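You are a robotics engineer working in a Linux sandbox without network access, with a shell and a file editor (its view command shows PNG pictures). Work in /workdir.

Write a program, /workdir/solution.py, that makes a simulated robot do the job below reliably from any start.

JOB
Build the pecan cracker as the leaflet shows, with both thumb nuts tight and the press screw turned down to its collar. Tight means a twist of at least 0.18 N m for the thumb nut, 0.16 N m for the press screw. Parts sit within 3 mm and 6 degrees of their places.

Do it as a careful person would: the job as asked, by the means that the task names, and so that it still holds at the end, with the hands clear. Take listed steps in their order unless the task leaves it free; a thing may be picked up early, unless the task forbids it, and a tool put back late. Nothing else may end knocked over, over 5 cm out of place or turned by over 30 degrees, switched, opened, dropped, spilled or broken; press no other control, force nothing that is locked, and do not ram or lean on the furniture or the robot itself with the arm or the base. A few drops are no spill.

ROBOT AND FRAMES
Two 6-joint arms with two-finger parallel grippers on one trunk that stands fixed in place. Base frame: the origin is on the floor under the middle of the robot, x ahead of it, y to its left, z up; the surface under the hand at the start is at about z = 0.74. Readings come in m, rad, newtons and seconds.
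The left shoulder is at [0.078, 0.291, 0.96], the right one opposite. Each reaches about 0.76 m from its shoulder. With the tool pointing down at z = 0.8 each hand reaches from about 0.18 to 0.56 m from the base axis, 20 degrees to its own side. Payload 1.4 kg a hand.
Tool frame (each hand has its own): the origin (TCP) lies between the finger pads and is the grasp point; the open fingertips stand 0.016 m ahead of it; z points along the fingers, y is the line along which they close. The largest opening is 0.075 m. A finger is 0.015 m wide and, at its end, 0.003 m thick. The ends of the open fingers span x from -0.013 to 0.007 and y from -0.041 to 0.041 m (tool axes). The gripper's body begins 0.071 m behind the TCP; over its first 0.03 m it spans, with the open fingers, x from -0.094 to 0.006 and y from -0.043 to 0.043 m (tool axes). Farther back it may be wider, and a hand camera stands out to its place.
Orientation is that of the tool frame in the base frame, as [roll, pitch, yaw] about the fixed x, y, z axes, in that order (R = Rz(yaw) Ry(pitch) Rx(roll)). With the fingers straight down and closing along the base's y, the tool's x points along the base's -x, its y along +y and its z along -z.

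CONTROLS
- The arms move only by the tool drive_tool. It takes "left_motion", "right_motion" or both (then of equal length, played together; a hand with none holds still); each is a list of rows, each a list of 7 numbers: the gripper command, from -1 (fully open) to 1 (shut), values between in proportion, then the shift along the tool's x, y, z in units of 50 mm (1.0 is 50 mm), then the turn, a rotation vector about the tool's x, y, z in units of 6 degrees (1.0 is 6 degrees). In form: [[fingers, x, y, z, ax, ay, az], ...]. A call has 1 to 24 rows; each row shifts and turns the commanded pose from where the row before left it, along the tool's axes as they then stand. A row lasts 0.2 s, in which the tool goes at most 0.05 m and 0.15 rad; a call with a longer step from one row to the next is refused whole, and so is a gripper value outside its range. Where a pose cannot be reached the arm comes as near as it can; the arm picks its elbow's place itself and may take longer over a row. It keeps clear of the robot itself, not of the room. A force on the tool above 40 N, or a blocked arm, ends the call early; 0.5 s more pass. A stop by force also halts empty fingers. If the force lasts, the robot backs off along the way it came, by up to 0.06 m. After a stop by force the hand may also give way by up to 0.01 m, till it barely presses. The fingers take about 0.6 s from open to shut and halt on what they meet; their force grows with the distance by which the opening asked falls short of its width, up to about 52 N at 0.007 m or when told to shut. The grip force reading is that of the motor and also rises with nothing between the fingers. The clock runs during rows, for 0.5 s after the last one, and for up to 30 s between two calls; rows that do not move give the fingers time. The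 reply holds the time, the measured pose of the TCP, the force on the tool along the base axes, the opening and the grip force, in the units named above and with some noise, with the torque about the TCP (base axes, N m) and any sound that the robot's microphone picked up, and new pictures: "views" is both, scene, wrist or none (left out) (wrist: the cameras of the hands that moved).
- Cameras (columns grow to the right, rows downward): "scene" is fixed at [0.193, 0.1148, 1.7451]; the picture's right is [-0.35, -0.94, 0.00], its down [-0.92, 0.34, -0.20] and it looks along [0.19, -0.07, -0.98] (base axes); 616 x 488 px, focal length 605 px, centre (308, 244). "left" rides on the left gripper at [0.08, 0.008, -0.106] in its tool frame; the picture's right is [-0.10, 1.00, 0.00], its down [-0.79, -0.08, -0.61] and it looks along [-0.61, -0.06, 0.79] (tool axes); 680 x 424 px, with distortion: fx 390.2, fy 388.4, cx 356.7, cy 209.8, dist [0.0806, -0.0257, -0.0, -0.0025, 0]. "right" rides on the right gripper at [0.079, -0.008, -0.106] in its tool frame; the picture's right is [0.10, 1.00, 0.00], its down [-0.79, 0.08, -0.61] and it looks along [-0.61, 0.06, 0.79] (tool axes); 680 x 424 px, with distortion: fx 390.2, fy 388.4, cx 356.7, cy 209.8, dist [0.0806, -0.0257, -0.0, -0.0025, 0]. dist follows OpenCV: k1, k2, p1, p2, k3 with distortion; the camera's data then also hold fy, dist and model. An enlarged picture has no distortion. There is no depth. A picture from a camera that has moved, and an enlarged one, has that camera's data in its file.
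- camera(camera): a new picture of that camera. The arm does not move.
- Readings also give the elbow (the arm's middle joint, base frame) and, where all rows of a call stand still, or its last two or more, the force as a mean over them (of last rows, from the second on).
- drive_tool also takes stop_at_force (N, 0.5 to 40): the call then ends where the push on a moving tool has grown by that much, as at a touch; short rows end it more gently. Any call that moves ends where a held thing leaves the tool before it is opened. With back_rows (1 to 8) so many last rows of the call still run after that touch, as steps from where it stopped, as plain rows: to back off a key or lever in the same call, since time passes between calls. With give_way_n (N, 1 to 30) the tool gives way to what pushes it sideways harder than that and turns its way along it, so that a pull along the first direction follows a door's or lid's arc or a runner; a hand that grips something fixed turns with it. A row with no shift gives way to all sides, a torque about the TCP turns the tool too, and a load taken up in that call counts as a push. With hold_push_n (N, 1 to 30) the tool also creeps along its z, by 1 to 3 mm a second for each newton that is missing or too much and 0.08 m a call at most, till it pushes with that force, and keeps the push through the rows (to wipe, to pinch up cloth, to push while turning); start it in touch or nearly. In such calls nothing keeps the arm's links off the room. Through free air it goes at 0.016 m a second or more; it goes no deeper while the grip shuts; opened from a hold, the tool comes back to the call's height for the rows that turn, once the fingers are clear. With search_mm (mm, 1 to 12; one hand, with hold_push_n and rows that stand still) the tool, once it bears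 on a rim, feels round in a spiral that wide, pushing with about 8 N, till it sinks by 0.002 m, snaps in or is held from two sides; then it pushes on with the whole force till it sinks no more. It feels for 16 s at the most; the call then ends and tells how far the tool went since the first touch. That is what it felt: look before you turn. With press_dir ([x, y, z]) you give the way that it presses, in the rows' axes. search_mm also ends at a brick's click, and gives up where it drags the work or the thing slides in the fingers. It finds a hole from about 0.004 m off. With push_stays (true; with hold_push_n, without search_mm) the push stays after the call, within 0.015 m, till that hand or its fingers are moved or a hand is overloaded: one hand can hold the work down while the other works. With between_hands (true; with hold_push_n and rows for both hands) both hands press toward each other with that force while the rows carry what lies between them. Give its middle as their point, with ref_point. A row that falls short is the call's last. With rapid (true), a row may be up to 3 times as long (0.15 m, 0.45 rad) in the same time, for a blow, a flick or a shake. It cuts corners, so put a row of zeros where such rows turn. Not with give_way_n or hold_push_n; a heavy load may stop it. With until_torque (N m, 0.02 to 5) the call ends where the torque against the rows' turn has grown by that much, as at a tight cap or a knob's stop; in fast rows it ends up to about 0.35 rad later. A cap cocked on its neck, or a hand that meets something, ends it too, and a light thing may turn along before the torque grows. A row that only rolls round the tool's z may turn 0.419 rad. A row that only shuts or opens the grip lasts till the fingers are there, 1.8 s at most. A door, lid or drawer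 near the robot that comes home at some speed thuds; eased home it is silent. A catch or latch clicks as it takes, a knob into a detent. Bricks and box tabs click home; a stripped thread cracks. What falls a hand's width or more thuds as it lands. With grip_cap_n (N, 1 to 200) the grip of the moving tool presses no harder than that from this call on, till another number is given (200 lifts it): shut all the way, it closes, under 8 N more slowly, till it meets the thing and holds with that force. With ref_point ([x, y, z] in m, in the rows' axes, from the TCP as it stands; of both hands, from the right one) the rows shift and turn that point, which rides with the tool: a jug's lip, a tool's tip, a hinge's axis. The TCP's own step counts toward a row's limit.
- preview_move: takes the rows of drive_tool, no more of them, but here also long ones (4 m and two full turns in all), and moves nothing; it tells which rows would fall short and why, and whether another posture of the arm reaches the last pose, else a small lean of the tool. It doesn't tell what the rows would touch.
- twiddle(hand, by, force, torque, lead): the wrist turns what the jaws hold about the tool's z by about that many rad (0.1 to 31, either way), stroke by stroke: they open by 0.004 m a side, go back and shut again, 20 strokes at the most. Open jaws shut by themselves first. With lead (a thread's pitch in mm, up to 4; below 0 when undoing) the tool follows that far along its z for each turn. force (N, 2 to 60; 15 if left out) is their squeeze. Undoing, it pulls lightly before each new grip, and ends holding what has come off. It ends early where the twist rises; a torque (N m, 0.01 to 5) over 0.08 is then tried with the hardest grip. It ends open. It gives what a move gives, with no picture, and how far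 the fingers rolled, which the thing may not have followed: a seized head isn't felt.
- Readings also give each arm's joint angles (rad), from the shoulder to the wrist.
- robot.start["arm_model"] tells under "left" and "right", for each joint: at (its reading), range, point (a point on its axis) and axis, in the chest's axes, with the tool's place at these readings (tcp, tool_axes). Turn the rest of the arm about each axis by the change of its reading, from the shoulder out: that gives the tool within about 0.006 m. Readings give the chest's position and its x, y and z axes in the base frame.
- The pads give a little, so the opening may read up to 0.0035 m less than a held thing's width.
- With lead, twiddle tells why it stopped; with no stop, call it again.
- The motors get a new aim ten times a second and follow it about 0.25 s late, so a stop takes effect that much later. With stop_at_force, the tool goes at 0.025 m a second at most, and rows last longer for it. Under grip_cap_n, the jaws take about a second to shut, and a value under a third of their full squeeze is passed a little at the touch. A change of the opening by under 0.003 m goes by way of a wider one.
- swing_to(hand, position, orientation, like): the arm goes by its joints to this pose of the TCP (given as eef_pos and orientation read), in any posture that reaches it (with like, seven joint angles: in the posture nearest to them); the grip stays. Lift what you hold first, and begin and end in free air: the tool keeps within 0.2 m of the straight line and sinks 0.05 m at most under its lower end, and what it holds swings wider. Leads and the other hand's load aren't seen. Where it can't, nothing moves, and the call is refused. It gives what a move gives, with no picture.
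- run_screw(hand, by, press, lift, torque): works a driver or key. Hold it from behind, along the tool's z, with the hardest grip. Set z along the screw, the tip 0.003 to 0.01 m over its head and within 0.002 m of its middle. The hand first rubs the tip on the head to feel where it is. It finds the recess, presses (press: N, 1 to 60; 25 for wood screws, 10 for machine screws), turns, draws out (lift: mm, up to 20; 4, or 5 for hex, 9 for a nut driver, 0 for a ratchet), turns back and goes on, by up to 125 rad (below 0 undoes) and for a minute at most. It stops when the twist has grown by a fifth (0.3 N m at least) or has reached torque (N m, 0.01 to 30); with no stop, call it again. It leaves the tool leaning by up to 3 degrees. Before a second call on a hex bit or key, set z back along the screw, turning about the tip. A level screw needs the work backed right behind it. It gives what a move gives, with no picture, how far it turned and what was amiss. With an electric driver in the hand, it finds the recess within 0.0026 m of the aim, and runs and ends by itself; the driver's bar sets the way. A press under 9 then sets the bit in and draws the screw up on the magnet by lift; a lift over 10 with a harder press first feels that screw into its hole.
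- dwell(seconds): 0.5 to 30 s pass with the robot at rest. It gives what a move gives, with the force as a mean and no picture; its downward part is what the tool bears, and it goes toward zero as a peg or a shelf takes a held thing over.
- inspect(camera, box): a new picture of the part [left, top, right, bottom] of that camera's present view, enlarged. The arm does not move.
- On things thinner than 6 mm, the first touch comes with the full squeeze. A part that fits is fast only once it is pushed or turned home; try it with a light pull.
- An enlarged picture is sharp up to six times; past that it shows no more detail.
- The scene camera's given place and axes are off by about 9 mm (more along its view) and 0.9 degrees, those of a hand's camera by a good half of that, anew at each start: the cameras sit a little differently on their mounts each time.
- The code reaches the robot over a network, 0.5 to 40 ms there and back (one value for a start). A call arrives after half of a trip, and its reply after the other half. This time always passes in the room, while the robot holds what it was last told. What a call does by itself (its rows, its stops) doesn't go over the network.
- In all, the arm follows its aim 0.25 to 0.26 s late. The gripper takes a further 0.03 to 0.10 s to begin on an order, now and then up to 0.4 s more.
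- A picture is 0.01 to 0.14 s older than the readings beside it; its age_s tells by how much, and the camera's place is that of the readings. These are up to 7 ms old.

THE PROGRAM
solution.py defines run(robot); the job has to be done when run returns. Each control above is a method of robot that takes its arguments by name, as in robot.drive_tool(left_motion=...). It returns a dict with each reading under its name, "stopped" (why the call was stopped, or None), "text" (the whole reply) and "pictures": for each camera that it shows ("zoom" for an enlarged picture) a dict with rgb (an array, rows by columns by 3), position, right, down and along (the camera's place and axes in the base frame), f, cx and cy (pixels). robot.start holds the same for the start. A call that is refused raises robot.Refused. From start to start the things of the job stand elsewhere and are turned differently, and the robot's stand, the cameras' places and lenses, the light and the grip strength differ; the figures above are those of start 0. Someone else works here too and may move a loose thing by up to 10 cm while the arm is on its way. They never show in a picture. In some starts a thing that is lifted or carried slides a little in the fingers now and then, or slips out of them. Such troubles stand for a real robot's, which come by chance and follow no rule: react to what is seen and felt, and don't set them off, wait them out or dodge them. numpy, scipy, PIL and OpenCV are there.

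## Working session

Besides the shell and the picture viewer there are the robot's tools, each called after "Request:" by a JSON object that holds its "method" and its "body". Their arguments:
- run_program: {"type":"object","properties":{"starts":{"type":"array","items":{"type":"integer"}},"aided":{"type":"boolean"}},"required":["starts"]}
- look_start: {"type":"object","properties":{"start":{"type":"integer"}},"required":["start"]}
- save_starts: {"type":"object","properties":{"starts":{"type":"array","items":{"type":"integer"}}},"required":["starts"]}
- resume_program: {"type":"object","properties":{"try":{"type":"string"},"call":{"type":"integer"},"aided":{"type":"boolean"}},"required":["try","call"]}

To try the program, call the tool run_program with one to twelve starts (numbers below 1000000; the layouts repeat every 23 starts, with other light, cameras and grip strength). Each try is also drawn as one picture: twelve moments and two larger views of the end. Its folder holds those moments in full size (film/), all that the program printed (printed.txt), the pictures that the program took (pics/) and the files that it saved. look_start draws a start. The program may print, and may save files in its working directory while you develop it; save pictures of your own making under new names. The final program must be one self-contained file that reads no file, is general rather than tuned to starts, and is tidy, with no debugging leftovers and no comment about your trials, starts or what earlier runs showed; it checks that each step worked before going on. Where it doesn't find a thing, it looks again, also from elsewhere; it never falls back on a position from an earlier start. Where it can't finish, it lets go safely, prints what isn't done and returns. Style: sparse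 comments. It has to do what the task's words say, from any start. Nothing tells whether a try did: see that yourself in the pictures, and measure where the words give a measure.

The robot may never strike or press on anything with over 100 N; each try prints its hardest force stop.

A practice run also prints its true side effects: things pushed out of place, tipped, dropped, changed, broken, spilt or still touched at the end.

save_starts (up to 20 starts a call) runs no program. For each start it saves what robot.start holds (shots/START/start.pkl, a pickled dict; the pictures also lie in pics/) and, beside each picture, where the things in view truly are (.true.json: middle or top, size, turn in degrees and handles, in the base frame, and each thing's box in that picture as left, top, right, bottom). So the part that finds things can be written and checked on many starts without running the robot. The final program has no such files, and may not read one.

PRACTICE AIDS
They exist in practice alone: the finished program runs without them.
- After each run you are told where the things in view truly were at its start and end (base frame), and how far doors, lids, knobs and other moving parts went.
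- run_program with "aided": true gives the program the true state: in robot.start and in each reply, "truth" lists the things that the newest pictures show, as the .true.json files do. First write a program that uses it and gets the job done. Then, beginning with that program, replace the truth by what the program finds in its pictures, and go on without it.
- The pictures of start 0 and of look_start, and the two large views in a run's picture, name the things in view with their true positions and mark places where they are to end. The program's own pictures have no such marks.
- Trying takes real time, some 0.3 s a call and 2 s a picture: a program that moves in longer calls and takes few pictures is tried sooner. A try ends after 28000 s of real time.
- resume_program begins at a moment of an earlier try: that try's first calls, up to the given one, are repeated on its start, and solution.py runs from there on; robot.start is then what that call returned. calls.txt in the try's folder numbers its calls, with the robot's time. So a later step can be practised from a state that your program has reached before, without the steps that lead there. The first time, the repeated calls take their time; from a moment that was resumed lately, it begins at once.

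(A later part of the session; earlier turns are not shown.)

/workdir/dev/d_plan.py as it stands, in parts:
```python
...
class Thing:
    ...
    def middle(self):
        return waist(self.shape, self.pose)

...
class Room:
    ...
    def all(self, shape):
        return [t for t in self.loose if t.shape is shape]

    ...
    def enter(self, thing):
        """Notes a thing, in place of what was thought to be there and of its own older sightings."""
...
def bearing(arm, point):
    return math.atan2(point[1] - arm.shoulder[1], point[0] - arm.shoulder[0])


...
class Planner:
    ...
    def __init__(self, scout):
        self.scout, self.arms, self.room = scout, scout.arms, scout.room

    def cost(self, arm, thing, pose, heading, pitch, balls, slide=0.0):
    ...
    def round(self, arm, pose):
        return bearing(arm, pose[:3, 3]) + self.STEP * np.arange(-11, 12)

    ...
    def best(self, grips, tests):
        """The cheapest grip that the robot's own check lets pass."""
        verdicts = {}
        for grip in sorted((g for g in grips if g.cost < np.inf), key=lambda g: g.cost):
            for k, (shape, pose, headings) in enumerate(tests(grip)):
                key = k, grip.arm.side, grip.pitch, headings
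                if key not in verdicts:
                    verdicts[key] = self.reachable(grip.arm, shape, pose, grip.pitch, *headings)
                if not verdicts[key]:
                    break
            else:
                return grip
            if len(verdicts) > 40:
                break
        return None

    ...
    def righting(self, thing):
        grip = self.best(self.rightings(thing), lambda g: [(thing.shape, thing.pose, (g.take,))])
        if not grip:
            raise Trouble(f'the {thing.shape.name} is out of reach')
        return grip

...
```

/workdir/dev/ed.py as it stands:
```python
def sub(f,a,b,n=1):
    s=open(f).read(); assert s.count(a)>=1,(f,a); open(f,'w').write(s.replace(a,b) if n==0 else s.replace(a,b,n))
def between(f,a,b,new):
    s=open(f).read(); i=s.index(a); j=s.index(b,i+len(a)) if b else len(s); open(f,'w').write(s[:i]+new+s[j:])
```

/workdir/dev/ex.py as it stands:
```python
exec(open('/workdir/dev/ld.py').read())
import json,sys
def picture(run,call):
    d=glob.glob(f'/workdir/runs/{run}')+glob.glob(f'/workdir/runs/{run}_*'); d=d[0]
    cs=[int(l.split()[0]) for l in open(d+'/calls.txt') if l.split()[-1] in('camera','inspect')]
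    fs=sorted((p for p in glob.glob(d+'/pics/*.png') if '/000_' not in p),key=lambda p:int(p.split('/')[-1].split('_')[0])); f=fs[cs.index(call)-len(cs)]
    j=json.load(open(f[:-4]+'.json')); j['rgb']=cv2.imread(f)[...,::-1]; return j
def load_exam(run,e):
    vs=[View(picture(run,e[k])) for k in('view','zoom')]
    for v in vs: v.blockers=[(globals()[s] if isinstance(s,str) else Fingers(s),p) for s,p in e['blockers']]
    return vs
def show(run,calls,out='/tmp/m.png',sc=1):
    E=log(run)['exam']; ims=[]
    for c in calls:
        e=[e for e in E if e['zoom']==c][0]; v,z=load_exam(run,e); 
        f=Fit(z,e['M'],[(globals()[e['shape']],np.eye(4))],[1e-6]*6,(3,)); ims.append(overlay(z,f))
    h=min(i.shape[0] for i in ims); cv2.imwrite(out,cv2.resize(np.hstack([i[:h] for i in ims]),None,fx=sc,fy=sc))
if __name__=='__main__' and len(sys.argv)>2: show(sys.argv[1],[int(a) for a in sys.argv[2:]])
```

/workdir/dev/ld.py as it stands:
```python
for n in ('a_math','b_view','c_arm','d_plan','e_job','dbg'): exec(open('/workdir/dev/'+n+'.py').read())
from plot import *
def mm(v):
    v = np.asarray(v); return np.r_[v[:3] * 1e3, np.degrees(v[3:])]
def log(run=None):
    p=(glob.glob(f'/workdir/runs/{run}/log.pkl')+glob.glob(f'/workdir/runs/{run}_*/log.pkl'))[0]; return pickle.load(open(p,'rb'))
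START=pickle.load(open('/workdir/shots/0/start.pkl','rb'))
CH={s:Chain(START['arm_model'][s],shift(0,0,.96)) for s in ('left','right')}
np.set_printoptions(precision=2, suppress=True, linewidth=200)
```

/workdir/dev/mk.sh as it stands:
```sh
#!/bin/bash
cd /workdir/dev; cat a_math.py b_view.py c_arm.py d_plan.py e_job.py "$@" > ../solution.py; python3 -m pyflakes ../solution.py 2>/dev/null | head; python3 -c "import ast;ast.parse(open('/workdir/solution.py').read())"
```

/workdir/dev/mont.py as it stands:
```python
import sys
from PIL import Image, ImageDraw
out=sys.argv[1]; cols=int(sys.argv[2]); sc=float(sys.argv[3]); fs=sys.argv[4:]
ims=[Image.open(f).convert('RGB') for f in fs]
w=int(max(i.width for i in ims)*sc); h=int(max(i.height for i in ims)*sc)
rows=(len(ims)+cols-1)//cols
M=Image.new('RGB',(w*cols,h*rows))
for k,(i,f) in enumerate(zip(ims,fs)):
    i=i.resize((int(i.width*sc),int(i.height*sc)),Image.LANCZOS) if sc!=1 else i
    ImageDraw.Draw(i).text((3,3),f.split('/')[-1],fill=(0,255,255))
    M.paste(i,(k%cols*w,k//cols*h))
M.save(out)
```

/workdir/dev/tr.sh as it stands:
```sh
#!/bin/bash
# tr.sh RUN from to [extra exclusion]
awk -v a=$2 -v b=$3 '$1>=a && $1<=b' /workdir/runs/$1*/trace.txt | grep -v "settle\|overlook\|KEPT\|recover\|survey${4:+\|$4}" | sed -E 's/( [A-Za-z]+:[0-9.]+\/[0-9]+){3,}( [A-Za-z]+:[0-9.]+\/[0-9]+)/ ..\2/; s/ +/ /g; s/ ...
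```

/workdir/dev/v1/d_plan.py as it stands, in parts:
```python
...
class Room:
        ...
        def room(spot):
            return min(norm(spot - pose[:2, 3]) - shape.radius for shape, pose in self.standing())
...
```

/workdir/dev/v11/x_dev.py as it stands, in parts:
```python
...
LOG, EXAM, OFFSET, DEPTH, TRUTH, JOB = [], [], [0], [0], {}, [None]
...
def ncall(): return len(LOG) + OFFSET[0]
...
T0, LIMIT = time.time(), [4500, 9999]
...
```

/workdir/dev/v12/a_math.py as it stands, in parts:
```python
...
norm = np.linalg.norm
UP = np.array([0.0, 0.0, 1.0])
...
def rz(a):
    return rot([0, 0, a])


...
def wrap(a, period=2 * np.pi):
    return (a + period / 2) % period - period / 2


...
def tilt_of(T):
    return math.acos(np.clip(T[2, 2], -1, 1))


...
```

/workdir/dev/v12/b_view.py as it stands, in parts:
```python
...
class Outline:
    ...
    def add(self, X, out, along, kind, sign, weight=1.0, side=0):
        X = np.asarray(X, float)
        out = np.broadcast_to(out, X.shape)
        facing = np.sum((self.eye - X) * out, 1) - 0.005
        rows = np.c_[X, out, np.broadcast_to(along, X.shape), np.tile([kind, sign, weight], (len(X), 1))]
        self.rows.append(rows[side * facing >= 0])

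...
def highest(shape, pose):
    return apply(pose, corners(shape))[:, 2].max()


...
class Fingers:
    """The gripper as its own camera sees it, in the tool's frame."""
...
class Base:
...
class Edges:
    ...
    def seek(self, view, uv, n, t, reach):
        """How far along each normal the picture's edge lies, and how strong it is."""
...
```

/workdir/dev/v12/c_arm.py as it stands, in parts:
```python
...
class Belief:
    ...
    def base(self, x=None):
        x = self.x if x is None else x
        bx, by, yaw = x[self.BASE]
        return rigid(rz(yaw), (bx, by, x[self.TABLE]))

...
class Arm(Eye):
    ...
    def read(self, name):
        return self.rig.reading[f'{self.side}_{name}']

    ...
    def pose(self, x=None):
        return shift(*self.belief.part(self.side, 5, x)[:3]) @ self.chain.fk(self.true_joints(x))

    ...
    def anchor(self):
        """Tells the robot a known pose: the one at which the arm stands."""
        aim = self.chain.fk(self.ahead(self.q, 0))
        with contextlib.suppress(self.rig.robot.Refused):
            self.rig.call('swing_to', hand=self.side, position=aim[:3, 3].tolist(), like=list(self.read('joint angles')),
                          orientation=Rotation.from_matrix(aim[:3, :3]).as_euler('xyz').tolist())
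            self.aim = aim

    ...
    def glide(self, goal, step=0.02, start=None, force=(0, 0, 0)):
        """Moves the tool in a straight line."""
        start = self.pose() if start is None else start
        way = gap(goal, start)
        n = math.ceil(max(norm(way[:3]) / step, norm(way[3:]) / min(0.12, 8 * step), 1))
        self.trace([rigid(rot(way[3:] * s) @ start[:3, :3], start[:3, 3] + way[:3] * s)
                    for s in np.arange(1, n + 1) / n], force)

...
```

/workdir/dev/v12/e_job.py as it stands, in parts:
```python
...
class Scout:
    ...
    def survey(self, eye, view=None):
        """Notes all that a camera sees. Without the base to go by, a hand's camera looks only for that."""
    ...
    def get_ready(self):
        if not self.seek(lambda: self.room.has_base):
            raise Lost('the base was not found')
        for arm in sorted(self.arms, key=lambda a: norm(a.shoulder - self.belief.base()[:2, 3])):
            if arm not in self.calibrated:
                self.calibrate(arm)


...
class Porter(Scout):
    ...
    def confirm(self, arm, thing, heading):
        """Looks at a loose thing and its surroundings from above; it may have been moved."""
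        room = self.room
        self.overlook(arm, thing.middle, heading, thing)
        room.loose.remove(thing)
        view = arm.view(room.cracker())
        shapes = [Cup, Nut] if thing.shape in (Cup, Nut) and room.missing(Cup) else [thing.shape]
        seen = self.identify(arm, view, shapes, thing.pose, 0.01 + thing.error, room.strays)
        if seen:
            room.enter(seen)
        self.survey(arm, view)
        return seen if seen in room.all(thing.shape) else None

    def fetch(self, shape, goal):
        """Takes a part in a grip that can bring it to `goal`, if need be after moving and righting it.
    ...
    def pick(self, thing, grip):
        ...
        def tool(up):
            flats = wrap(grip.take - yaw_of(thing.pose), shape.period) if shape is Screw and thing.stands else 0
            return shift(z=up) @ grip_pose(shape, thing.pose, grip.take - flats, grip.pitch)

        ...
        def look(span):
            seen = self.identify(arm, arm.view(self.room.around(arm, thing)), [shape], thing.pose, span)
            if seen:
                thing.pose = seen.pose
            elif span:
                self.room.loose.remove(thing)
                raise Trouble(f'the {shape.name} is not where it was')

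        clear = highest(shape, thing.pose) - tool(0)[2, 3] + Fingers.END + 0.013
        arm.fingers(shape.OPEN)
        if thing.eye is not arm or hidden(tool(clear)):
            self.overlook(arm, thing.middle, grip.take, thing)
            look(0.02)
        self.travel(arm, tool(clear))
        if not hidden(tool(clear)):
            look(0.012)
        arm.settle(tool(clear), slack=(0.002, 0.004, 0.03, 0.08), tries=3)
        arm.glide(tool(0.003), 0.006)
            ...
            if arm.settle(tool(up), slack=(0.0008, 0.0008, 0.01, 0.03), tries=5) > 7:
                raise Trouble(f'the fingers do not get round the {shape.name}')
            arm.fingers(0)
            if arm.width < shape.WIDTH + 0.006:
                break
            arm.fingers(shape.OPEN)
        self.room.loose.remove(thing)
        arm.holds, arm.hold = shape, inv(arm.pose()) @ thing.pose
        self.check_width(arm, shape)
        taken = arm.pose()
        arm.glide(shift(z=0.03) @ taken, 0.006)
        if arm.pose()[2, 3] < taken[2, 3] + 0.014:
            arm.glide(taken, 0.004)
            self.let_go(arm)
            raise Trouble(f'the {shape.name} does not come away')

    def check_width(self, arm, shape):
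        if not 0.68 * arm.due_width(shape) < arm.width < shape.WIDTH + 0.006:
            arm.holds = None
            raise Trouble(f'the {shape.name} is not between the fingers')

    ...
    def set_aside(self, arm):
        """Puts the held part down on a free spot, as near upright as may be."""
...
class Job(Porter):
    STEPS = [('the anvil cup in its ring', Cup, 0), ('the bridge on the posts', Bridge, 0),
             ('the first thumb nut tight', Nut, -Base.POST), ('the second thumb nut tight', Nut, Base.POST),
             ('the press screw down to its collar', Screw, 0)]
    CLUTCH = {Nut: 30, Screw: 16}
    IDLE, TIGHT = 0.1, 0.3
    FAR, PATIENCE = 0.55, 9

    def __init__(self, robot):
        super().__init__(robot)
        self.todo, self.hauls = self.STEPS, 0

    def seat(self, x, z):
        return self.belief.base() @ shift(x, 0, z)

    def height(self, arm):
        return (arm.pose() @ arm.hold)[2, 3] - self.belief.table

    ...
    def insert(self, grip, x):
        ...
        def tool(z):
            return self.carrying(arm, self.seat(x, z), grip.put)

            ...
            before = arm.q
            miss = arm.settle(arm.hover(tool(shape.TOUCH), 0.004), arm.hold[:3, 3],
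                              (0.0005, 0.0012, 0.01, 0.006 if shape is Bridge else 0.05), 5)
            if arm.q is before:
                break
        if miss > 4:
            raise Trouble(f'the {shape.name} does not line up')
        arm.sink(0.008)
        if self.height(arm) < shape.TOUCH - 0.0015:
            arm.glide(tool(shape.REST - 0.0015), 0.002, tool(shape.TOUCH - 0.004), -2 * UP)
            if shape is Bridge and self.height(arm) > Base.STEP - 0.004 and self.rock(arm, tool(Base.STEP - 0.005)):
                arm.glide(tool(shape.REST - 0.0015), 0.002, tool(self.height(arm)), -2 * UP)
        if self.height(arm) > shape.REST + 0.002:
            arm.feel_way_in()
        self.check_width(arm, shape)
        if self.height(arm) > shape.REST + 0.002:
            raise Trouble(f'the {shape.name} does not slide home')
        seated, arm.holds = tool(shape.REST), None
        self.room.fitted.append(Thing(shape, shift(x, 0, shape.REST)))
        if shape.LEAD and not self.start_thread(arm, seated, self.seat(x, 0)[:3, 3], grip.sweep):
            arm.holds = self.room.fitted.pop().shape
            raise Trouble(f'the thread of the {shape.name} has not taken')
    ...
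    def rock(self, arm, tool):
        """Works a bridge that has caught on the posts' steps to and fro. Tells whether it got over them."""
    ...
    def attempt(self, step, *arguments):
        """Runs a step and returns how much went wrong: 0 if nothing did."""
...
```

```bash
cd /workdir/dev; grep -n "TROUBLE\|mount\|SOUND" ../runs/051_start53/trace.txt | cut -c1-140; n=$(grep "mount Screw" ../runs/051_start53/trace.txt | head -1 | awk '{print $1}'); ./tr.sh 051_start53 $n $((n+190)) "nothing\|sight" | head -90
```

```text
1:   2  mount Cup 0
88: 128  mount Bridge 0
128: 184  mount Nut -0.060
197: 293     STOPPED drive_tool stopped in row 6 (left hand): the torque grew by the amount asked; the commanded pose is now the measured on
232: 346  mount Nut 0.060
250: 369      TROUBLE the left arm was stopped in row 5 (left hand): the held thing left the tool; the commanded pose is now the measured on
253: 372  mount Nut 0.060
389: 606  mount Screw 0
404: 631      TROUBLE the left arm was stopped in row 8 (left hand): the held thing left the tool; the commanded pose is now the measured on
407: 634  mount Screw 0
424: 655     TROUBLE the press screw is not where it was
427: 658  mount Screw 0
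443: 677     TROUBLE the press screw is not where it was
446: 680  mount Screw 0
481: 750     TROUBLE the press screw is not where it was
484: 753  mount Screw 0
518: 822     TROUBLE the press screw is not where it was
521: 825  mount Screw 0
556: 894     TROUBLE the press screw is not where it was
559: 897  mount Screw 0
576: 918     TROUBLE the press screw is not where it was
579: 921  mount Screw 0
614: 990     TROUBLE the press screw is not where it was
617: 993  mount Screw 0
652:1062     TROUBLE the press screw is not where it was
 606 exam left Nut:0.83/206 Nut:0.96/205 OK [468.89 101.95 846.02] d [-0.51 -0.08 -0.96 -0.06 -0. 13.99] 
 606 inspect model [ 59.42 0.42 106.78] seen [ 59.1 0.01 105.82 -0.05 -0.03 33.83]
 606 lags left [-0.42 -1.81 -1.25 -1. -0.91 -0.87 0.42 1.32 0.97 0.91 0.86 0.8 ]
 606 lags right [-0.49 -1.66 -1.35 -0.84 -0.87 -0.79 0.4 1.34 0.76 0.84 0.78 0.84]
 606 mount Screw 0
 606 fetch Screw T[426. 142. 829.]
 606 confirm left Screw[464.87 -93.61 745.8 ] 5.416
 612 exam left Screw:0.92/145 Screw:0.94/146 OK [476.55 -95.39 745.28] d [ 11.68 -1.78 -0.52 0.14 0.47 120.97] 
 614 plan Grip(3.9 left p28 take311 put67 sw180)
 614 pick Screw[476.88 -95.07 745.28] Grip(3.9 left p28 take311 put67 sw180)
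 620 exam left Screw:0.97/150 Screw:0.95/148 OK [476.57 -93.57 741.27] d [-0.31 1.5 -4. 0.04 0.4 60.29] 
 625 exam left Screw:0.97/150 Screw:0.95/147 OK [475.89 -95.14 742.64] d [-1.07 -1.75 1.37 -0.14 0.33 59.76] 
 629 shut 200 0.0459 52.2
 630 STOPPED drive_tool stopped in row 8 (left hand): the held thing left the tool; the commanded pose is now the measured one
 631 TROUBLE the left arm was stopped in row 8 (left hand): the held thing left the tool; the commanded pose is now the measured one
 634 mount Screw 0
 634 fetch Screw T[426. 142. 829.]
 639 exam scene .. Screw:0.35/139 NO [691.33 41.44 758.25] ax [ 0.62 -0.76 -0.2 ] 26 
 640 exam scene .. Screw:0.56/169 OK [ 766.9 -211.67 757.26] ax [-0.03 1. -0.02] 26 
 641 exam scene .. Screw:0.51/183 NO [ 737.23 -176.04 757.44] ax [ 0.02 -0.99 0.17] 26 
 642 exam scene .. Screw:0.75/129 OK [ 555.57 -199.01 818.35] ax [-0.01 0. -1. ] 26 
 642 confirm right Screw[ 555.57 -199.01 818.35] 0.376
 646 exam right Screw:0.98/109 Screw:0.97/109 OK [ 553.69 -199.77 814.53] ax [-0. -0.02 -1. ] 26 
 647 exam right .. Screw:0.35/105 NO [694.86 -88.64 759.23] ax [ 0.97 -0.06 0.22] 26 
 648 exam right .. Screw:0.45/142 NO [ 683.96 -137.18 751.05] ax [ 0.85 -0.51 0.16] 26 
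 649 plan Grip(32.0 right p48 take91 put91 sw0)
 649 pick Screw[ 553.69 -199.77 814.53] Grip(32.0 right p48 take91 put91 sw0)
 655 exam right Screw:0.30/71 Screw:0.25/64 NO [ 544.91 -185.49 812.52] d [ -8.78 14.27 -2.01 -0.03 -0.77 -40.41] 
 655 TROUBLE the press screw is not where it was
 658 mount Screw 0
 658 fetch Screw T[426. 142. 829.]
 663 exam scene .. Screw:0.41/126 NO [725.79 -70.5 758.01] ax [-0.01 1. -0.05] 26 
 664 exam scene .. Screw:0.52/178 NO [ 737.87 -176.31 757.03] ax [ 0.03 -0.99 0.16] 26 
 665 exam scene .. Screw:0.75/129 OK [ 555.53 -199.01 818.42] ax [-0.01 0. -1. ] 26 
 665 confirm right Screw[ 555.53 -199.01 818.42] 0.376
 669 exam right Screw:0.97/111 Screw:0.98/111 OK [ 553.37 -199.98 814.53] ax [-0.01 -0.02 -1. ] 26 
 670 exam right .. Screw:0.41/125 NO [ 743.94 -219.45 759.26] ax [ 0.06 1. -0.04] 26 
 671 plan Grip(32.4 right p48 take91 put91 sw0)
 671 pick Screw[ 553.37 -199.98 814.53] Grip(32.4 right p48 take91 put91 sw0)
 677 exam right Screw:0.37/78 Screw:0.29/76 NO [ 544.73 -183.34 814.28] d [ -8.64 16.65 -0.25 0.31 -1.6 -90.82] 
 677 TROUBLE the press screw is not where it was
 680 mount Screw 0
 680 fetch Screw T[426. 142. 829.]
 685 exam scene .. Screw:0.35/139 NO [691.38 41.44 758.14] ax [ 0.62 -0.76 -0.2 ] 26 
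 686 exam scene .. Screw:0.56/181 OK [ 768.58 -211.22 759.37] ax [-0.02 1. -0.04] 26 
 687 exam scene .. Screw:0.50/178 NO [ 736.43 -176.21 755.13] ax [ 0.02 -0.99 0.15] 26 
 688 exam scene .. Screw:0.73/129 OK [ 556.2 -199.17 816.91] ax [-0.01 0. -1. ] 26 
 699 exam left .. Screw:0.50/155 NO [481.7 103.02 831.68] ax [ 0.53 -0.3 0.79] 68 
 706 exam right .. Screw:0.40/149 NO [463.57 83.86 828.35] ax [ 0.56 -0.28 0.78] 68 
 710 exam right .. Screw:0.41/148 NO [462.6 82.34 828.85] ax [ 0.57 -0.28 0.77] 68 
 714 exam right .. Screw:0.41/147 NO [462.94 82.34 828.86] ax [ 0.57 -0.28 0.77] 68 
 736 exam left .. Screw:0.97/144 OK [ 554.32 -195.66 820.85] ax [ 0. -0. -1.] 26 
 736 confirm right Screw[ 554.32 -195.66 820.85] 1.604
 742 exam right Screw:0.99/120 Screw:0.96/119 OK [ 553.69 -199.53 815.08] ax [-0. -0.02 -1. ] 26 
 743 exam right .. Screw:0.47/172 NO [ 738.57 -208.96 742.08] ax [-0.02 0.93 0.36] 26 
 744 plan Grip(31.9 right p48 take92 put92 sw0)
 744 pick Screw[ 553.69 -199.53 815.08] Grip(31.9 right p48 take92 put92 sw0)
 750 exam right Screw:0.28/68 Screw:0.34/65 NO [ 544.32 -181.74 812.78] d [ -9.37 17.79 -2.3 -0.24 -0.9 -51.14] 
 750 TROUBLE the press screw is not where it was
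 753 mount Screw 0
 753 fetch Screw T[426. 142. 829.]
 758 exam scene .. Screw:0.39/126 NO [725.43 -70.55 758.75] ax [ 0.1 0.97 -0.22] 26 
 759 exam scene .. Screw:0.54/175 NO [ 766.36 -211.58 757.05] ax [-0.03 1. -0.03] 26 
 760 exam scene .. Screw:0.51/178 NO [ 744.07 -177.55 747.51] ax [ 0.02 -0.99 0.16] 26 
 761 exam scene .. Screw:0.71/130 OK [ 556.01 -199.13 817.29] ax [-0.01 0. -1. ] 26 
 772 exam left .. Screw:0.60/136 OK [482.69 104.64 832.43] ax [ 0.53 -0.3 0.79] 68 
```

```bash
cd /workdir/dev; grep "TROUBLE\|mount\|SOUND" ../runs/051_start46/trace.txt | cut -c1-140; n=$(grep "force on the tool" ../runs/051_start46/trace.txt | head -1 | awk '{print $1}'); ./tr.sh 051_start46 $((n-30)) $((n+6)) "nothing" | head -50
```

```text
   2  mount Cup 0
 127  mount Bridge 0
 169     TROUBLE the left arm was stopped in row 14 (left hand): the force on the tool passed its limit at 40 N (the readings are from after
 171  mount Bridge 0
 199  mount Nut -0.060
 221      TROUBLE the left arm was stopped in row 1 (left hand): the held thing left the tool; the commanded pose is now the measured one
 224  mount Nut -0.060
 347     STOPPED drive_tool stopped in row 6 (left hand): the torque grew by the amount asked; the commanded pose is now the measured one
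 365     STOPPED drive_tool stopped in row 4 (left hand): the torque grew by the amount asked; the commanded pose is now the measured one
 382     STOPPED drive_tool stopped in row 5 (left hand): the torque grew by the amount asked; the commanded pose is now the measured one
 406     STOPPED drive_tool stopped in row 5 (left hand): the torque grew by the amount asked; the commanded pose is now the measured one
 448  mount Nut 0.060
 472      SOUND ['heard: thud']
 474      TROUBLE the left arm was stopped in row 2 (left hand): the held thing left the tool; the commanded pose is now the measured one
 477  mount Nut 0.060
 514      TROUBLE the right arm was stopped in row 10 (right hand): the held thing left the tool; the commanded pose is now the measured one
 517  mount Nut 0.060
 596     TROUBLE the thumb nut is not between the fingers
 599  mount Nut 0.060
 877  mount Screw 0
 937    TROUBLE the press screw was not found
 939  mount Screw 0
 972      TROUBLE the left arm was stopped in row 4 (left hand): the held thing left the tool; the commanded pose is now the measured one
 975  mount Screw 0
1002     TROUBLE the press screw is not where it was
1005  mount Screw 0
1032     TROUBLE the press screw is not where it was
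1035  mount Screw 0
1070     TROUBLE the press screw is not between the fingers
1073  mount Screw 0
1097     TROUBLE the press screw is not where it was
1100  mount Screw 0
1126     TROUBLE the press screw is not between the fingers
 139 exam left Bridge:0.90/214 Bridge:0.95/214 OK [443.93 326.96 737.47] d [ 0.42 -1.44 -0.32 0.33 0.27 -0.14] 
 143 exam left Bridge:0.89/209 Bridge:0.94/209 OK [443.78 326.38 737.56] d [-0.21 -0.51 0.09 0.41 0.37 0.23] 
 145 shut 200 0.0283 51.9
 146 insert Grip(1.5 left p21 take14 put-12 sw0) 0
 150 sight left 0.95/108 True n1 [-0.86 0.04 0.21 0.03 0.04 -0.14] 
 152 exam left Bridge:0.89/198 Bridge:0.86/198 OK [421.84 111.45 882.42] d [ 0.52 -0.04 0.02 0.75 0.7 0. ] 
 156 sight left 0.95/134 True n1 [ 1.06 0.28 0.32 0.13 -0.24 0.24] 
 159 exam left Bridge:0.86/198 Bridge:0.88/198 OK [462.35 100.62 855.51] d [ 0.06 -0.01 -0.04 -0.04 -0.04 0.18] 
 160 sight left 0.97/147 True n1 [ 1.33 0.46 -0.63 0.25 -0.11 0.28] 
 166 sight left 0.93/128 True n1 [ 0.21 0.8 0.38 0.19 -0.15 0.17] 
 167 sink [ 0.6 0.8 109.54 1.14 -0.47] h-13  F [-1.3, 0.9, 0.2] T [0.02, 0.04, 0.05] w 28.3/52.6
 168 STOPPED drive_tool stopped in row 14 (left hand): the force on the tool passed its limit at 40 N (the readings are from after the stop); the commanded pose is now the measured one
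 169 TROUBLE the left arm was stopped in row 14 (left hand): the force on the tool passed its limit at 40 N (the readings are from after the stop); the commanded pose is now the measured one
 171 mount Bridge 0
 171 insert Grip(1.5 left p21 take14 put-12 sw0) 0
 174 sight left 0.91/119 True n1 [-0.82 0.14 0.09 0.04 0.01 -0.25] 
```

```bash
cd /workdir/dev; ./tr.sh 051_start46 877 1130 "nothing\|sight\|NO .* 26\|NO .* 68" | head -90; python3 - <<'E'
exec(open('/workdir/dev/ex.py').read().split("if __name__")[0])
ims=[]
for run,cs in (('051_start53',[645,654,655]),('051_start46',[1001,1002,1031])):
    for c in cs:
        try: im=picture(run,c)['rgb']; ims.append(cv2.resize(im[...,::-1],(560,350)))
        except Exception as e: print(c,e); ims.append(np.zeros((350,560,3),np.uint8))
cv2.imwrite('/tmp/m.png',np.vstack([np.hstack(ims[:3]),np.hstack(ims[3:])]))
E
```

```text
 877 exam left Nut:0.81/207 Nut:0.93/207 OK [479.65 157.63 846.63] d [ 0.43 -0.35 0.2 -0.17 0.09 -0.05] 
 877 inspect model [ 60.04 0.02 106.76] seen [ 59.78 -0.48 106.96 0.09 0.17 28.85]
 877 lags left [-0.46 -1.81 -1.04 -0.79 -0.85 -0.74 0.43 1.35 0.67 0.76 0.83 0.82]
 877 lags right [-0.44 -1.78 -1.25 -0.63 -0.78 -0.68 0.41 1.22 0.82 0.76 0.88 0.74]
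 877 mount Screw 0
 877 fetch Screw T[467. 99. 829.]
 877 confirm left Screw[276.84 -3.16 747.98] 5.071
 883 exam left Screw:0.35/60 Screw:0.22/63 NO [307.35 46. 739.82] d [-0.02 5.89 0.15 -0.01 0. 42.91] 
 937 TROUBLE the press screw was not found
 939 mount Screw 0
 939 fetch Screw T[467. 99. 829.]
 944 exam scene .. Screw:0.93/179 OK [272.57 -1.34 752.21] ax [0.68 0.66 0.32] 26 
 944 confirm left Screw[272.57 -1.34 752.21] -2.352
 949 exam left .. Screw:0.93/151 OK [275.84 -5.61 750.59] ax [0.68 0.66 0.31] 26 
 950 plan Grip(2.4 left p24 take-135 put-135 sw0)
 950 pick Screw[275.84 -5.61 750.59] Grip(2.4 left p24 take-135 put-135 sw0)
 956 exam left Screw:0.90/105 Screw:0.94/104 OK [275.93 -5.94 750.16] d [ 0.09 -0.33 -0.43 40.41 40.76 18.06] 
 959 exam left Screw:0.93/96 Screw:0.96/96 OK [276.46 -6.3 748.3 ] d [ 0.53 -0.36 -1.86 0.82 -0.75 -0.17] 
 962 shut 200 0.0452 51.8
 963 set_aside left
 965 exam left .. Screw:0.19/58 NO [269.45 -13.51 768.59] d [-6.63 -7.09 -8.63 52.99 40.62 27.57] 
 965 place T[360. -60. 740.] tilt 0
 971 STOPPED drive_tool stopped in row 4 (left hand): the held thing left the tool; the commanded pose is now the measured one
 972 TROUBLE the left arm was stopped in row 4 (left hand): the held thing left the tool; the commanded pose is now the measured one
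 975 mount Screw 0
 975 fetch Screw T[467. 99. 829.]
 981 exam scene .. Screw:0.70/122 OK [482.22 -29.43 813.49] ax [-0. -0. -1.] 110 
 985 exam left .. Screw:0.97/76 OK [478.94 -26.72 816.01] ax [ 0. -0.01 -1. ] 110 
 987 exam left .. Screw:0.57/47 OK [577.14 133.61 832.35] ax [ 0.11 -0.97 0.2 ] 68 
 987 confirm right Screw[478.94 -26.72 816.01] 1.800
 994 exam right .. Screw:0.95/140 OK [481.12 -30.7 815.28] ax [-0. -0. -1.] 26 
 995 plan Grip(28.3 right p48 take103 put103 sw0)
 995 pick Screw[481.12 -30.7 815.28] Grip(28.3 right p48 take103 put103 sw0)
1002 exam right Screw:0.40/72 Screw:0.54/59 NO [471.89 -21.44 814.7 ] d [ -9.23 9.27 -0.58 -0.63 -0.54 -67.19] 
1002 TROUBLE the press screw is not where it was
1005 mount Screw 0
1005 fetch Screw T[467. 99. 829.]
1011 exam scene .. Screw:0.70/122 OK [481.97 -29.21 813.75] ax [-0. -0. -1.] 110 
1015 exam left .. Screw:0.97/77 OK [479.08 -26.8 816.04] ax [ 0. -0.01 -1. ] 110 
1017 confirm right Screw[479.08 -26.8 816.04] 1.800
1024 exam right .. Screw:0.95/139 OK [481.05 -30.95 814.91] ax [-0. -0. -1.] 26 
1025 plan Grip(28.3 right p48 take103 put103 sw0)
1025 pick Screw[481.05 -30.95 814.91] Grip(28.3 right p48 take103 put103 sw0)
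1032 exam right Screw:0.49/53 Screw:0.49/55 NO [488.24 -12.86 814.39] d [ 7.19 18.08 -0.52 -1. -0.24 -39.34] 
1032 TROUBLE the press screw is not where it was
1035 mount Screw 0
1035 fetch Screw T[467. 99. 829.]
1041 exam scene .. Screw:0.70/122 OK [481.97 -29.23 813.72] ax [-0. -0. -1.] 110 
1045 exam left .. Screw:0.96/81 OK [478.87 -27.02 815.86] ax [ 0. -0.01 -1. ] 110 
1047 confirm right Screw[478.87 -27.02 815.86] 1.799
1054 exam right Screw:0.59/129 Screw:0.96/141 Screw:0.96/139 OK [481.45 -30.67 815.29] ax [-0. -0. -1.] 26 
1055 plan Grip(28.3 right p48 take103 put103 sw0)
1055 pick Screw[481.45 -30.67 815.29] Grip(28.3 right p48 take103 put103 sw0)
1062 exam right Screw:0.43/63 Screw:0.55/65 OK [487.85 -10.77 816.01] d [ 6.4 19.9 0.72 -0.14 0.25 -59.48] 
1067 exam right Screw:0.24/147 Screw:0.25/146 NO [487.45 -14.02 815.28] d [ -0.4 -3.25 -0.73 -0.77 -2.09 -78.54] 
1070 shut 200 0.0182 52.3
1070 TROUBLE the press screw is not between the fingers
1073 mount Screw 0
1073 fetch Screw T[467. 99. 829.]
1079 exam scene .. Screw:0.86/132 OK [489.33 -28.84 829.12] ax [-0.01 -0. -1. ] 110 
1079 confirm right Screw[489.33 -28.84 829.12] 1.611
1085 exam right Screw:0.54/122 Screw:0.87/127 Screw:0.82/121 OK [495.14 -37.67 815.42] ax [-0. 0.01 -1. ] 26 
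1085 confirm right Screw[495.14 -37.67 815.42] -0.854
1089 exam right .. Screw:0.90/116 OK [492.44 -34.8 816.2 ] ax [ 0. -0. -1.] 26 
1091 plan Grip(28.1 right p48 take102 put102 sw0)
1091 pick Screw[492.44 -34.8 816.2 ] Grip(28.1 right p48 take102 put102 sw0)
1097 exam right Screw:0.35/60 Screw:0.46/52 NO [479.75 -23.99 814.12] d [-12.69 10.81 -2.08 -0.29 -0.71 -41.39] 
1097 TROUBLE the press screw is not where it was
1100 mount Screw 0
1100 fetch Screw T[467. 99. 829.]
1106 exam scene .. Screw:0.86/131 OK [489.27 -28.77 829.1 ] ax [-0. -0. -1.] 110 
1106 confirm right Screw[489.27 -28.77 829.1 ] 1.785
1111 exam right Screw:0.95/134 Screw:0.93/135 OK [494.16 -35.49 815.01] ax [-0. 0. -1.] 26 
1112 plan Grip(35.0 right p32 take-49 put-49 sw0)
1112 pick Screw[494.16 -35.49 815.01] Grip(35.0 right p32 take-49 put-49 sw0)
1117 exam right Screw:0.93/121 Screw:0.90/116 OK [492.4 -34.45 816.59] d [ -1.76 1.03 1.58 -0.48 -0.2 -60.22] 
1123 exam right Screw:0.88/136 Screw:0.92/136 OK [491.71 -31.67 814.19] d [-0.7 2.78 -2.4 -0.19 -0.08 -0.51] 
1125 shut 200 0.0447 51.9
1126 set_aside right
1126 TROUBLE the press screw is not between the fingers
```

View /tmp/m.png

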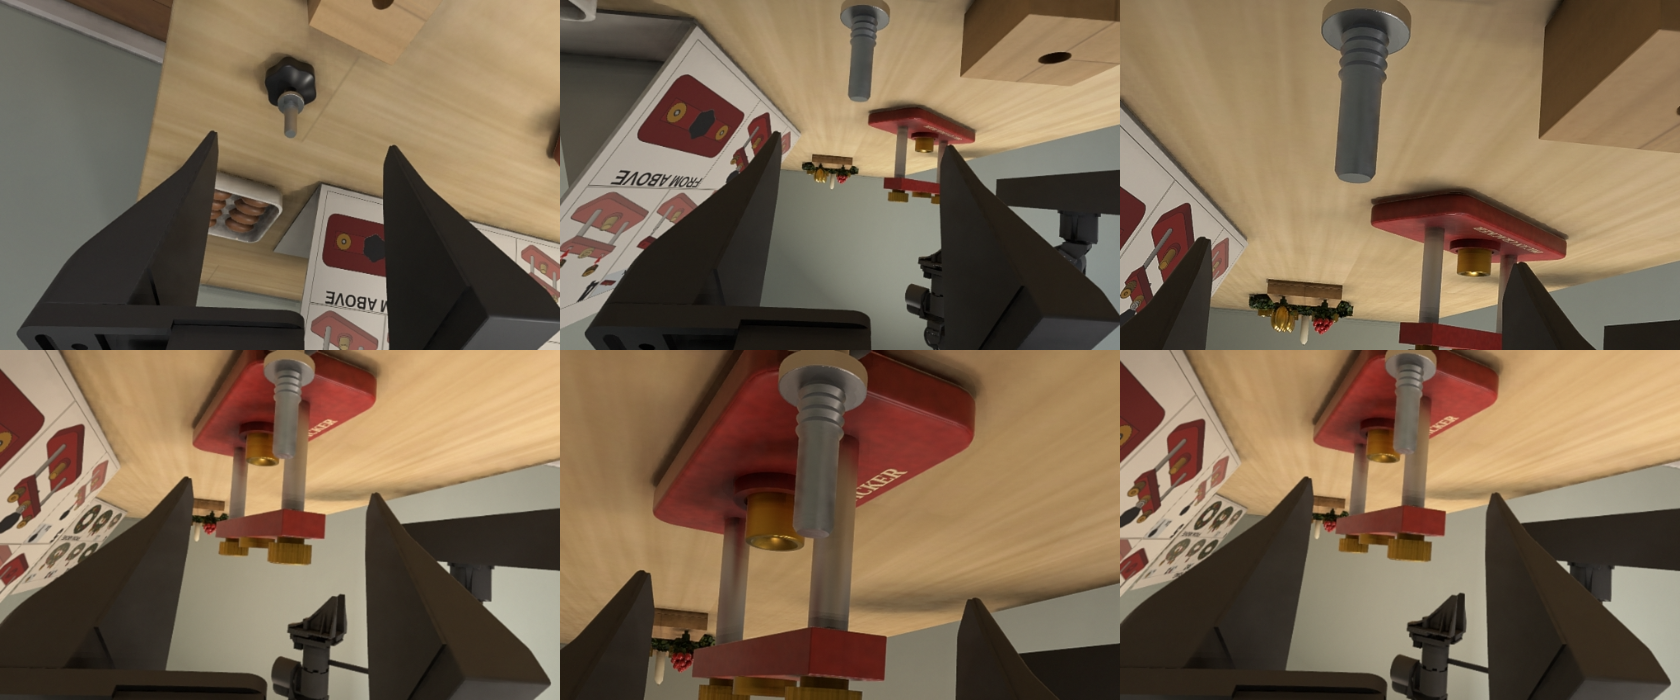

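```bash
cd /workdir/dev; cat y_upend.py; cat y_drop.py; python3 - <<'E'
exec(open('ed.py').read())
sub('e_job.py','''        clear = highest(shape, thing.pose) - tool(0)[2, 3] + Fingers.END + 0.013
''','''        top = highest(shape, thing.pose) if tilt_of(thing.pose) < 3 else thing.middle[2] + 0.013
        clear = top - tool(0)[2, 3] + Fingers.END + 0.013
        self.planner.tried.append(grip)
''')
sub('d_plan.py','''        self.scout, self.arms, self.room = scout, scout.arms, scout.room
''','''        self.scout, self.arms, self.room, self.tried = scout, scout.arms, scout.room, []
''')
sub('d_plan.py','''        """The cheapest grip that the robot's own check lets pass."""
        verdicts = {}
        for grip in sorted((g for g in grips if g.cost < np.inf), key=lambda g: g.cost):
''','''        """The cheapest grip that the robot's own check lets pass; one that has failed more than once costs more."""
        def cost(grip):
            alike = sum(g.arm is grip.arm and g.pitch == grip.pitch and abs(wrap(g.take - grip.take)) < 0.5
                        for g in self.tried)
            return grip.cost + 8 * max(alike - 1, 0)

        verdicts = {}
        for grip in sorted((g for g in grips if g.cost < np.inf), key=cost):
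''')
sub('e_job.py','''        self.check_width(arm, shape)
        taken = arm.pose()
''','''        self.check_width(arm, shape)
        self.planner.tried.clear()
        taken = arm.pose()
''')
sub('e_job.py','''        if seen:
            room.enter(seen)
        self.survey(arm, view)
''','''        if seen:
            room.enter(seen)
        elif thing.shape is Screw:
            room.upset.add(Screw)
        self.survey(arm, view)
''')
sub('e_job.py','it may have been moved."""\n        room = self.room','it may have been moved, or have toppled."""\n        room = self.room')
between('e_job.py','''        if self.height(arm) < shape.TOUCH - 0.0015:
''','''        if self.height(arm) > shape.REST + 0.002:
''','''        if self.height(arm) < shape.TOUCH - 0.0015:
            level = Base.STEP - 0.01 if shape is Bridge else shape.REST - 0.0015
            arm.glide(tool(level), 0.002, tool(shape.TOUCH - 0.004), -2 * UP)
            if shape is Bridge and (self.height(arm) < Base.STEP - 0.004 or self.rock(arm, tool(Base.STEP - 0.005))):
                arm.glide(tool(shape.REST - 0.0015), 0.002, tool(self.height(arm)), -2 * UP)
''')
sub('e_job.py','FAR, PATIENCE = 0.55, 9','FAR, PATIENCE = 0.55, 12')
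E
./mk.sh; cd ../runs/051_start46/pics; python3 ../../../dev/mont.py /tmp/m46.png 3 0.8 $(ls *_scene.png | sed -n 3,8p)
```

```text
# turns a part over on purpose, to practise the recovery
def upend(job, shape, want, spot=None):
    room, pl = job.room, job.planner
    for _ in range(5):
        job.seek(lambda: room.known(shape))
        thing = room.all(shape)[-1]
        arm = min(job.arms, key=lambda a: norm(a.shoulder - thing.pose[:2, 3])); note('UPEND', show(thing))
        thing = job.confirm(arm, thing, bearing(arm, thing.middle))
        if not thing: continue
        note('UPEND at', np.degrees(tilt_of(thing.pose)))
        if abs(tilt_of(thing.pose) - want) < 0.3: break
        pose, grips = thing.pose, []
        for arm, pitch in itertools.product(job.arms, rad(np.arange(-32, 49, 8))):
            for heading in pl.round(arm, pose):
                ahead, across = rz(heading)[:, :2].T
                skew = abs(ahead @ pose[:3, 0]) if shape is Bridge else abs(across @ pose[:3, 2])
                if shape is Bridge and tilt_of(pose) > .6: skew = abs(across @ pose[:3, 0])
                swing = pitch + rad(32) if ahead @ pose[:3, 2] > 0.3 else rad(55) - pitch
                if skew < 0.35:
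                    c = pl.cost(arm, thing, pose, heading, pitch, hand_balls(shape.OPEN)) + (skew / .1) ** 2
                    grips.append(Grip(c + (4 * pitch ** 2 if rolls(shape, pose) else 15 * max(min(1.5, want - tilt_of(pose)) - swing, 0)), arm, pitch, heading, heading))
        g = pl.best(grips, lambda g: [(shape, pose, (g.take,))])
        job.pick(thing, g)
        arm = g.arm; job.check_hold(arm)
        tool, balls = arm.pose(), hand_balls(arm.width + 0.008)
        held, spots = tool @ arm.hold, room.free_spots()[:5]
        axis = held[:3, 0] if shape is Bridge else tool[:3, 1]
        for R in sorted((rot(a * axis) @ held[:3, :3] for a in rad(np.arange(-100, 101, 5))), key=lambda R: abs(tilt_of(R) - want)):
            places = [resting(shape, rz(a) @ R, s) for s in spots for a in rad(np.arange(0, 360, 20))]
            costs = [pl.unease(arm, p @ inv(arm.hold), balls) for p in places]
            costs = [c + 3 * room.nearness(arm, apply(p, corners(shape))) if c < np.inf else c for c, p in zip(costs, places)]
            if min(costs) < np.inf: break
        place = places[np.argmin(costs)]
        note('UPEND to', np.degrees(tilt_of(place)))
        pl.place_aside = lambda arm: place
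        try: job.set_aside(arm)
        finally: del pl.place_aside
    room.loose = [t for t in room.loose if t is not thing]
    room.upset.add(shape)
    note('UPENDED'); keep(job)

# drops on purpose, to practise the recovery
DROPS = {}
def drop(job, arm):
    note('DROP', arm.holds.__name__, (arm.pose() @ arm.hold)[:3, 3] * 1e3)
    arm.fingers(0.06); arm.fingers(0)
    job.check_width(arm, arm.holds)
_insert = Job.insert
def _ins(job, grip, x):
    arm, shape = grip.arm, grip.arm.holds
    todo = DROPS.get((shape, round(x, 2)), [])
    if todo:
        kind, a, b = todo.pop(0)
        if kind == 'table':
            spot = job.room.free_spots()[0]
            job.travel(arm, raised(arm, rigid(hand_axes(bearing(arm, spot) + b, grip.pitch + rad(a)), spot), job.ceiling(arm)))
        else:
            job.approach(arm, x, grip.put); job.check_hold(arm)
            T = job.carrying(arm, job.seat(x, shape.TOUCH + b) @ shift(*a), grip.put)
            job.travel(arm, T); arm.settle(T, tries=3)
        drop(job, arm)
    return _insert(job, grip, x)
Job.insert = _ins
Job.tighten = lambda job, part, x: setattr(part, 'pose', shift(x, 0, part.shape.HOME))
```

View /tmp/m46.png

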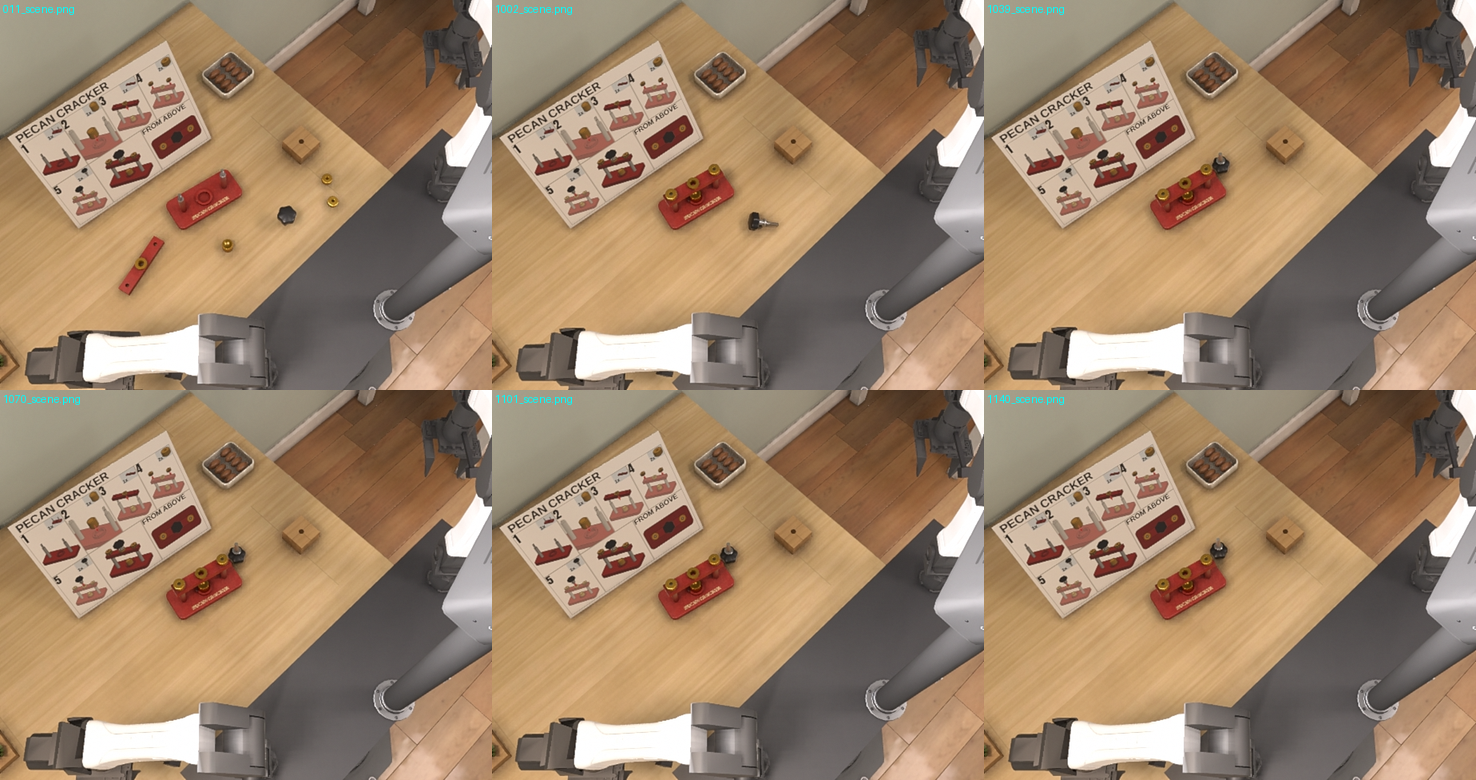

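```bash
cd /workdir/dev; cat > y_test.py <<'E'

def ends_once(job, least=-1):
    f = job.planner.rightings
    def g(thing):
        G = f(thing)
        return [x for x in G if abs(rz(x.take)[:, 1] @ thing.pose[:3, 2]) > 0.7 and x.pitch > least] or G
    job.planner.rightings = g
    p = job.pick
    def once(thing, grip):
        del job.planner.rightings, job.pick
        return p(thing, grip)
    job.pick = once
def bring(job, shape, x=0):
    for _ in range(3):
        if not job.attempt(job.fetch, shape, job.seat(x, shape.REST)):
            print(shape.name, 'fetched at', ncall()); job.attempt(job.set_aside, job.grip.arm); return
        for a in job.arms: job.attempt(job.recover, a, True)
def run(robot):
    job = JOB[0] = Job(robot); LIMIT[0] = 560
    try:
        for a in job.arms: a.anchor()
        job.get_ready(); y = job.belief.base()[1, 3]
        if y > 0.12: job.attempt(upend, job, Nut, 1.57); ends_once(job, 0.6); job.room.loose = [t for t in job.room.loose if t.shape is not Nut or not t.stands]; job.room.explains = (lambda f: lambda s, g, e: f(s, g, e))(job.room.explains); del job.room.explains; thing = None; job.seek(lambda: [t for t in job.room.all(Nut) if not t.stands]); t = [t for t in job.room.all(Nut) if not t.stands][0]; a = min(job.arms, key=lambda a: norm(a.shoulder - t.pose[:2, 3])); t = job.confirm(a, t, bearing(a, t.middle)); job.pick(t, g := job.planner.righting(t)); job.set_aside(g.arm); print('nut moved')
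        elif y > 0.08: job.attempt(upend, job, Screw, np.pi); bring(job, Screw)
        elif y > 0: job.attempt(upend, job, Screw, 1.4); ends_once(job); bring(job, Screw)
        else: job.attempt(upend, job, Cup, 1.57); ends_once(job, 0.6); bring(job, Cup)
    except Abort: print('ABORTED')
    except Exception: print(traceback.format_exc())
    finally: pickle.dump(dict(log=LOG, exam=EXAM), open('log.pkl', 'wb'))
def keep(job): pass
E
./mk.sh x_dev.py y_upend.py y_test.py; python3 - <<'E'
exec(open('/workdir/dev/ld.py').read())
L=log('051_start46')['log']
for c in range(1123,1129): e=L[c-1]; print(c,e['name'],e['r']['right_gripper_width'],e['r']['right_contact_force'],e['arms']['right']['pose'][:3,3].round(4))
E
cd ../runs/051_start46/pics; python3 ../../../dev/mont.py /tmp/m46.png 3 0.7 $(ls *_scene.png | sort -n | sed -n 3,8p)
```

```text
1123 inspect 0.0719 [-1.0, -1.9, 2.1] [ 0.49 -0.03  0.76]
1124 drive_tool 0.0719 [-4.3, -3.2, 1.0] [ 0.49 -0.03  0.76]
1125 drive_tool 0.0447 [-6.3, -6.5, 0.5] [ 0.49 -0.03  0.76]
1126 drive_tool 0.0206 [-1.2, -1.5, 0.0] [ 0.49 -0.03  0.79]
1127 swing_to 0.0206 [0.0, -0.6, 1.3] [ 0.49 -0.03  0.79]
1128 drive_tool 0.0396 [-2.0, -1.0, -1.3] [ 0.49 -0.03  0.79]
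```

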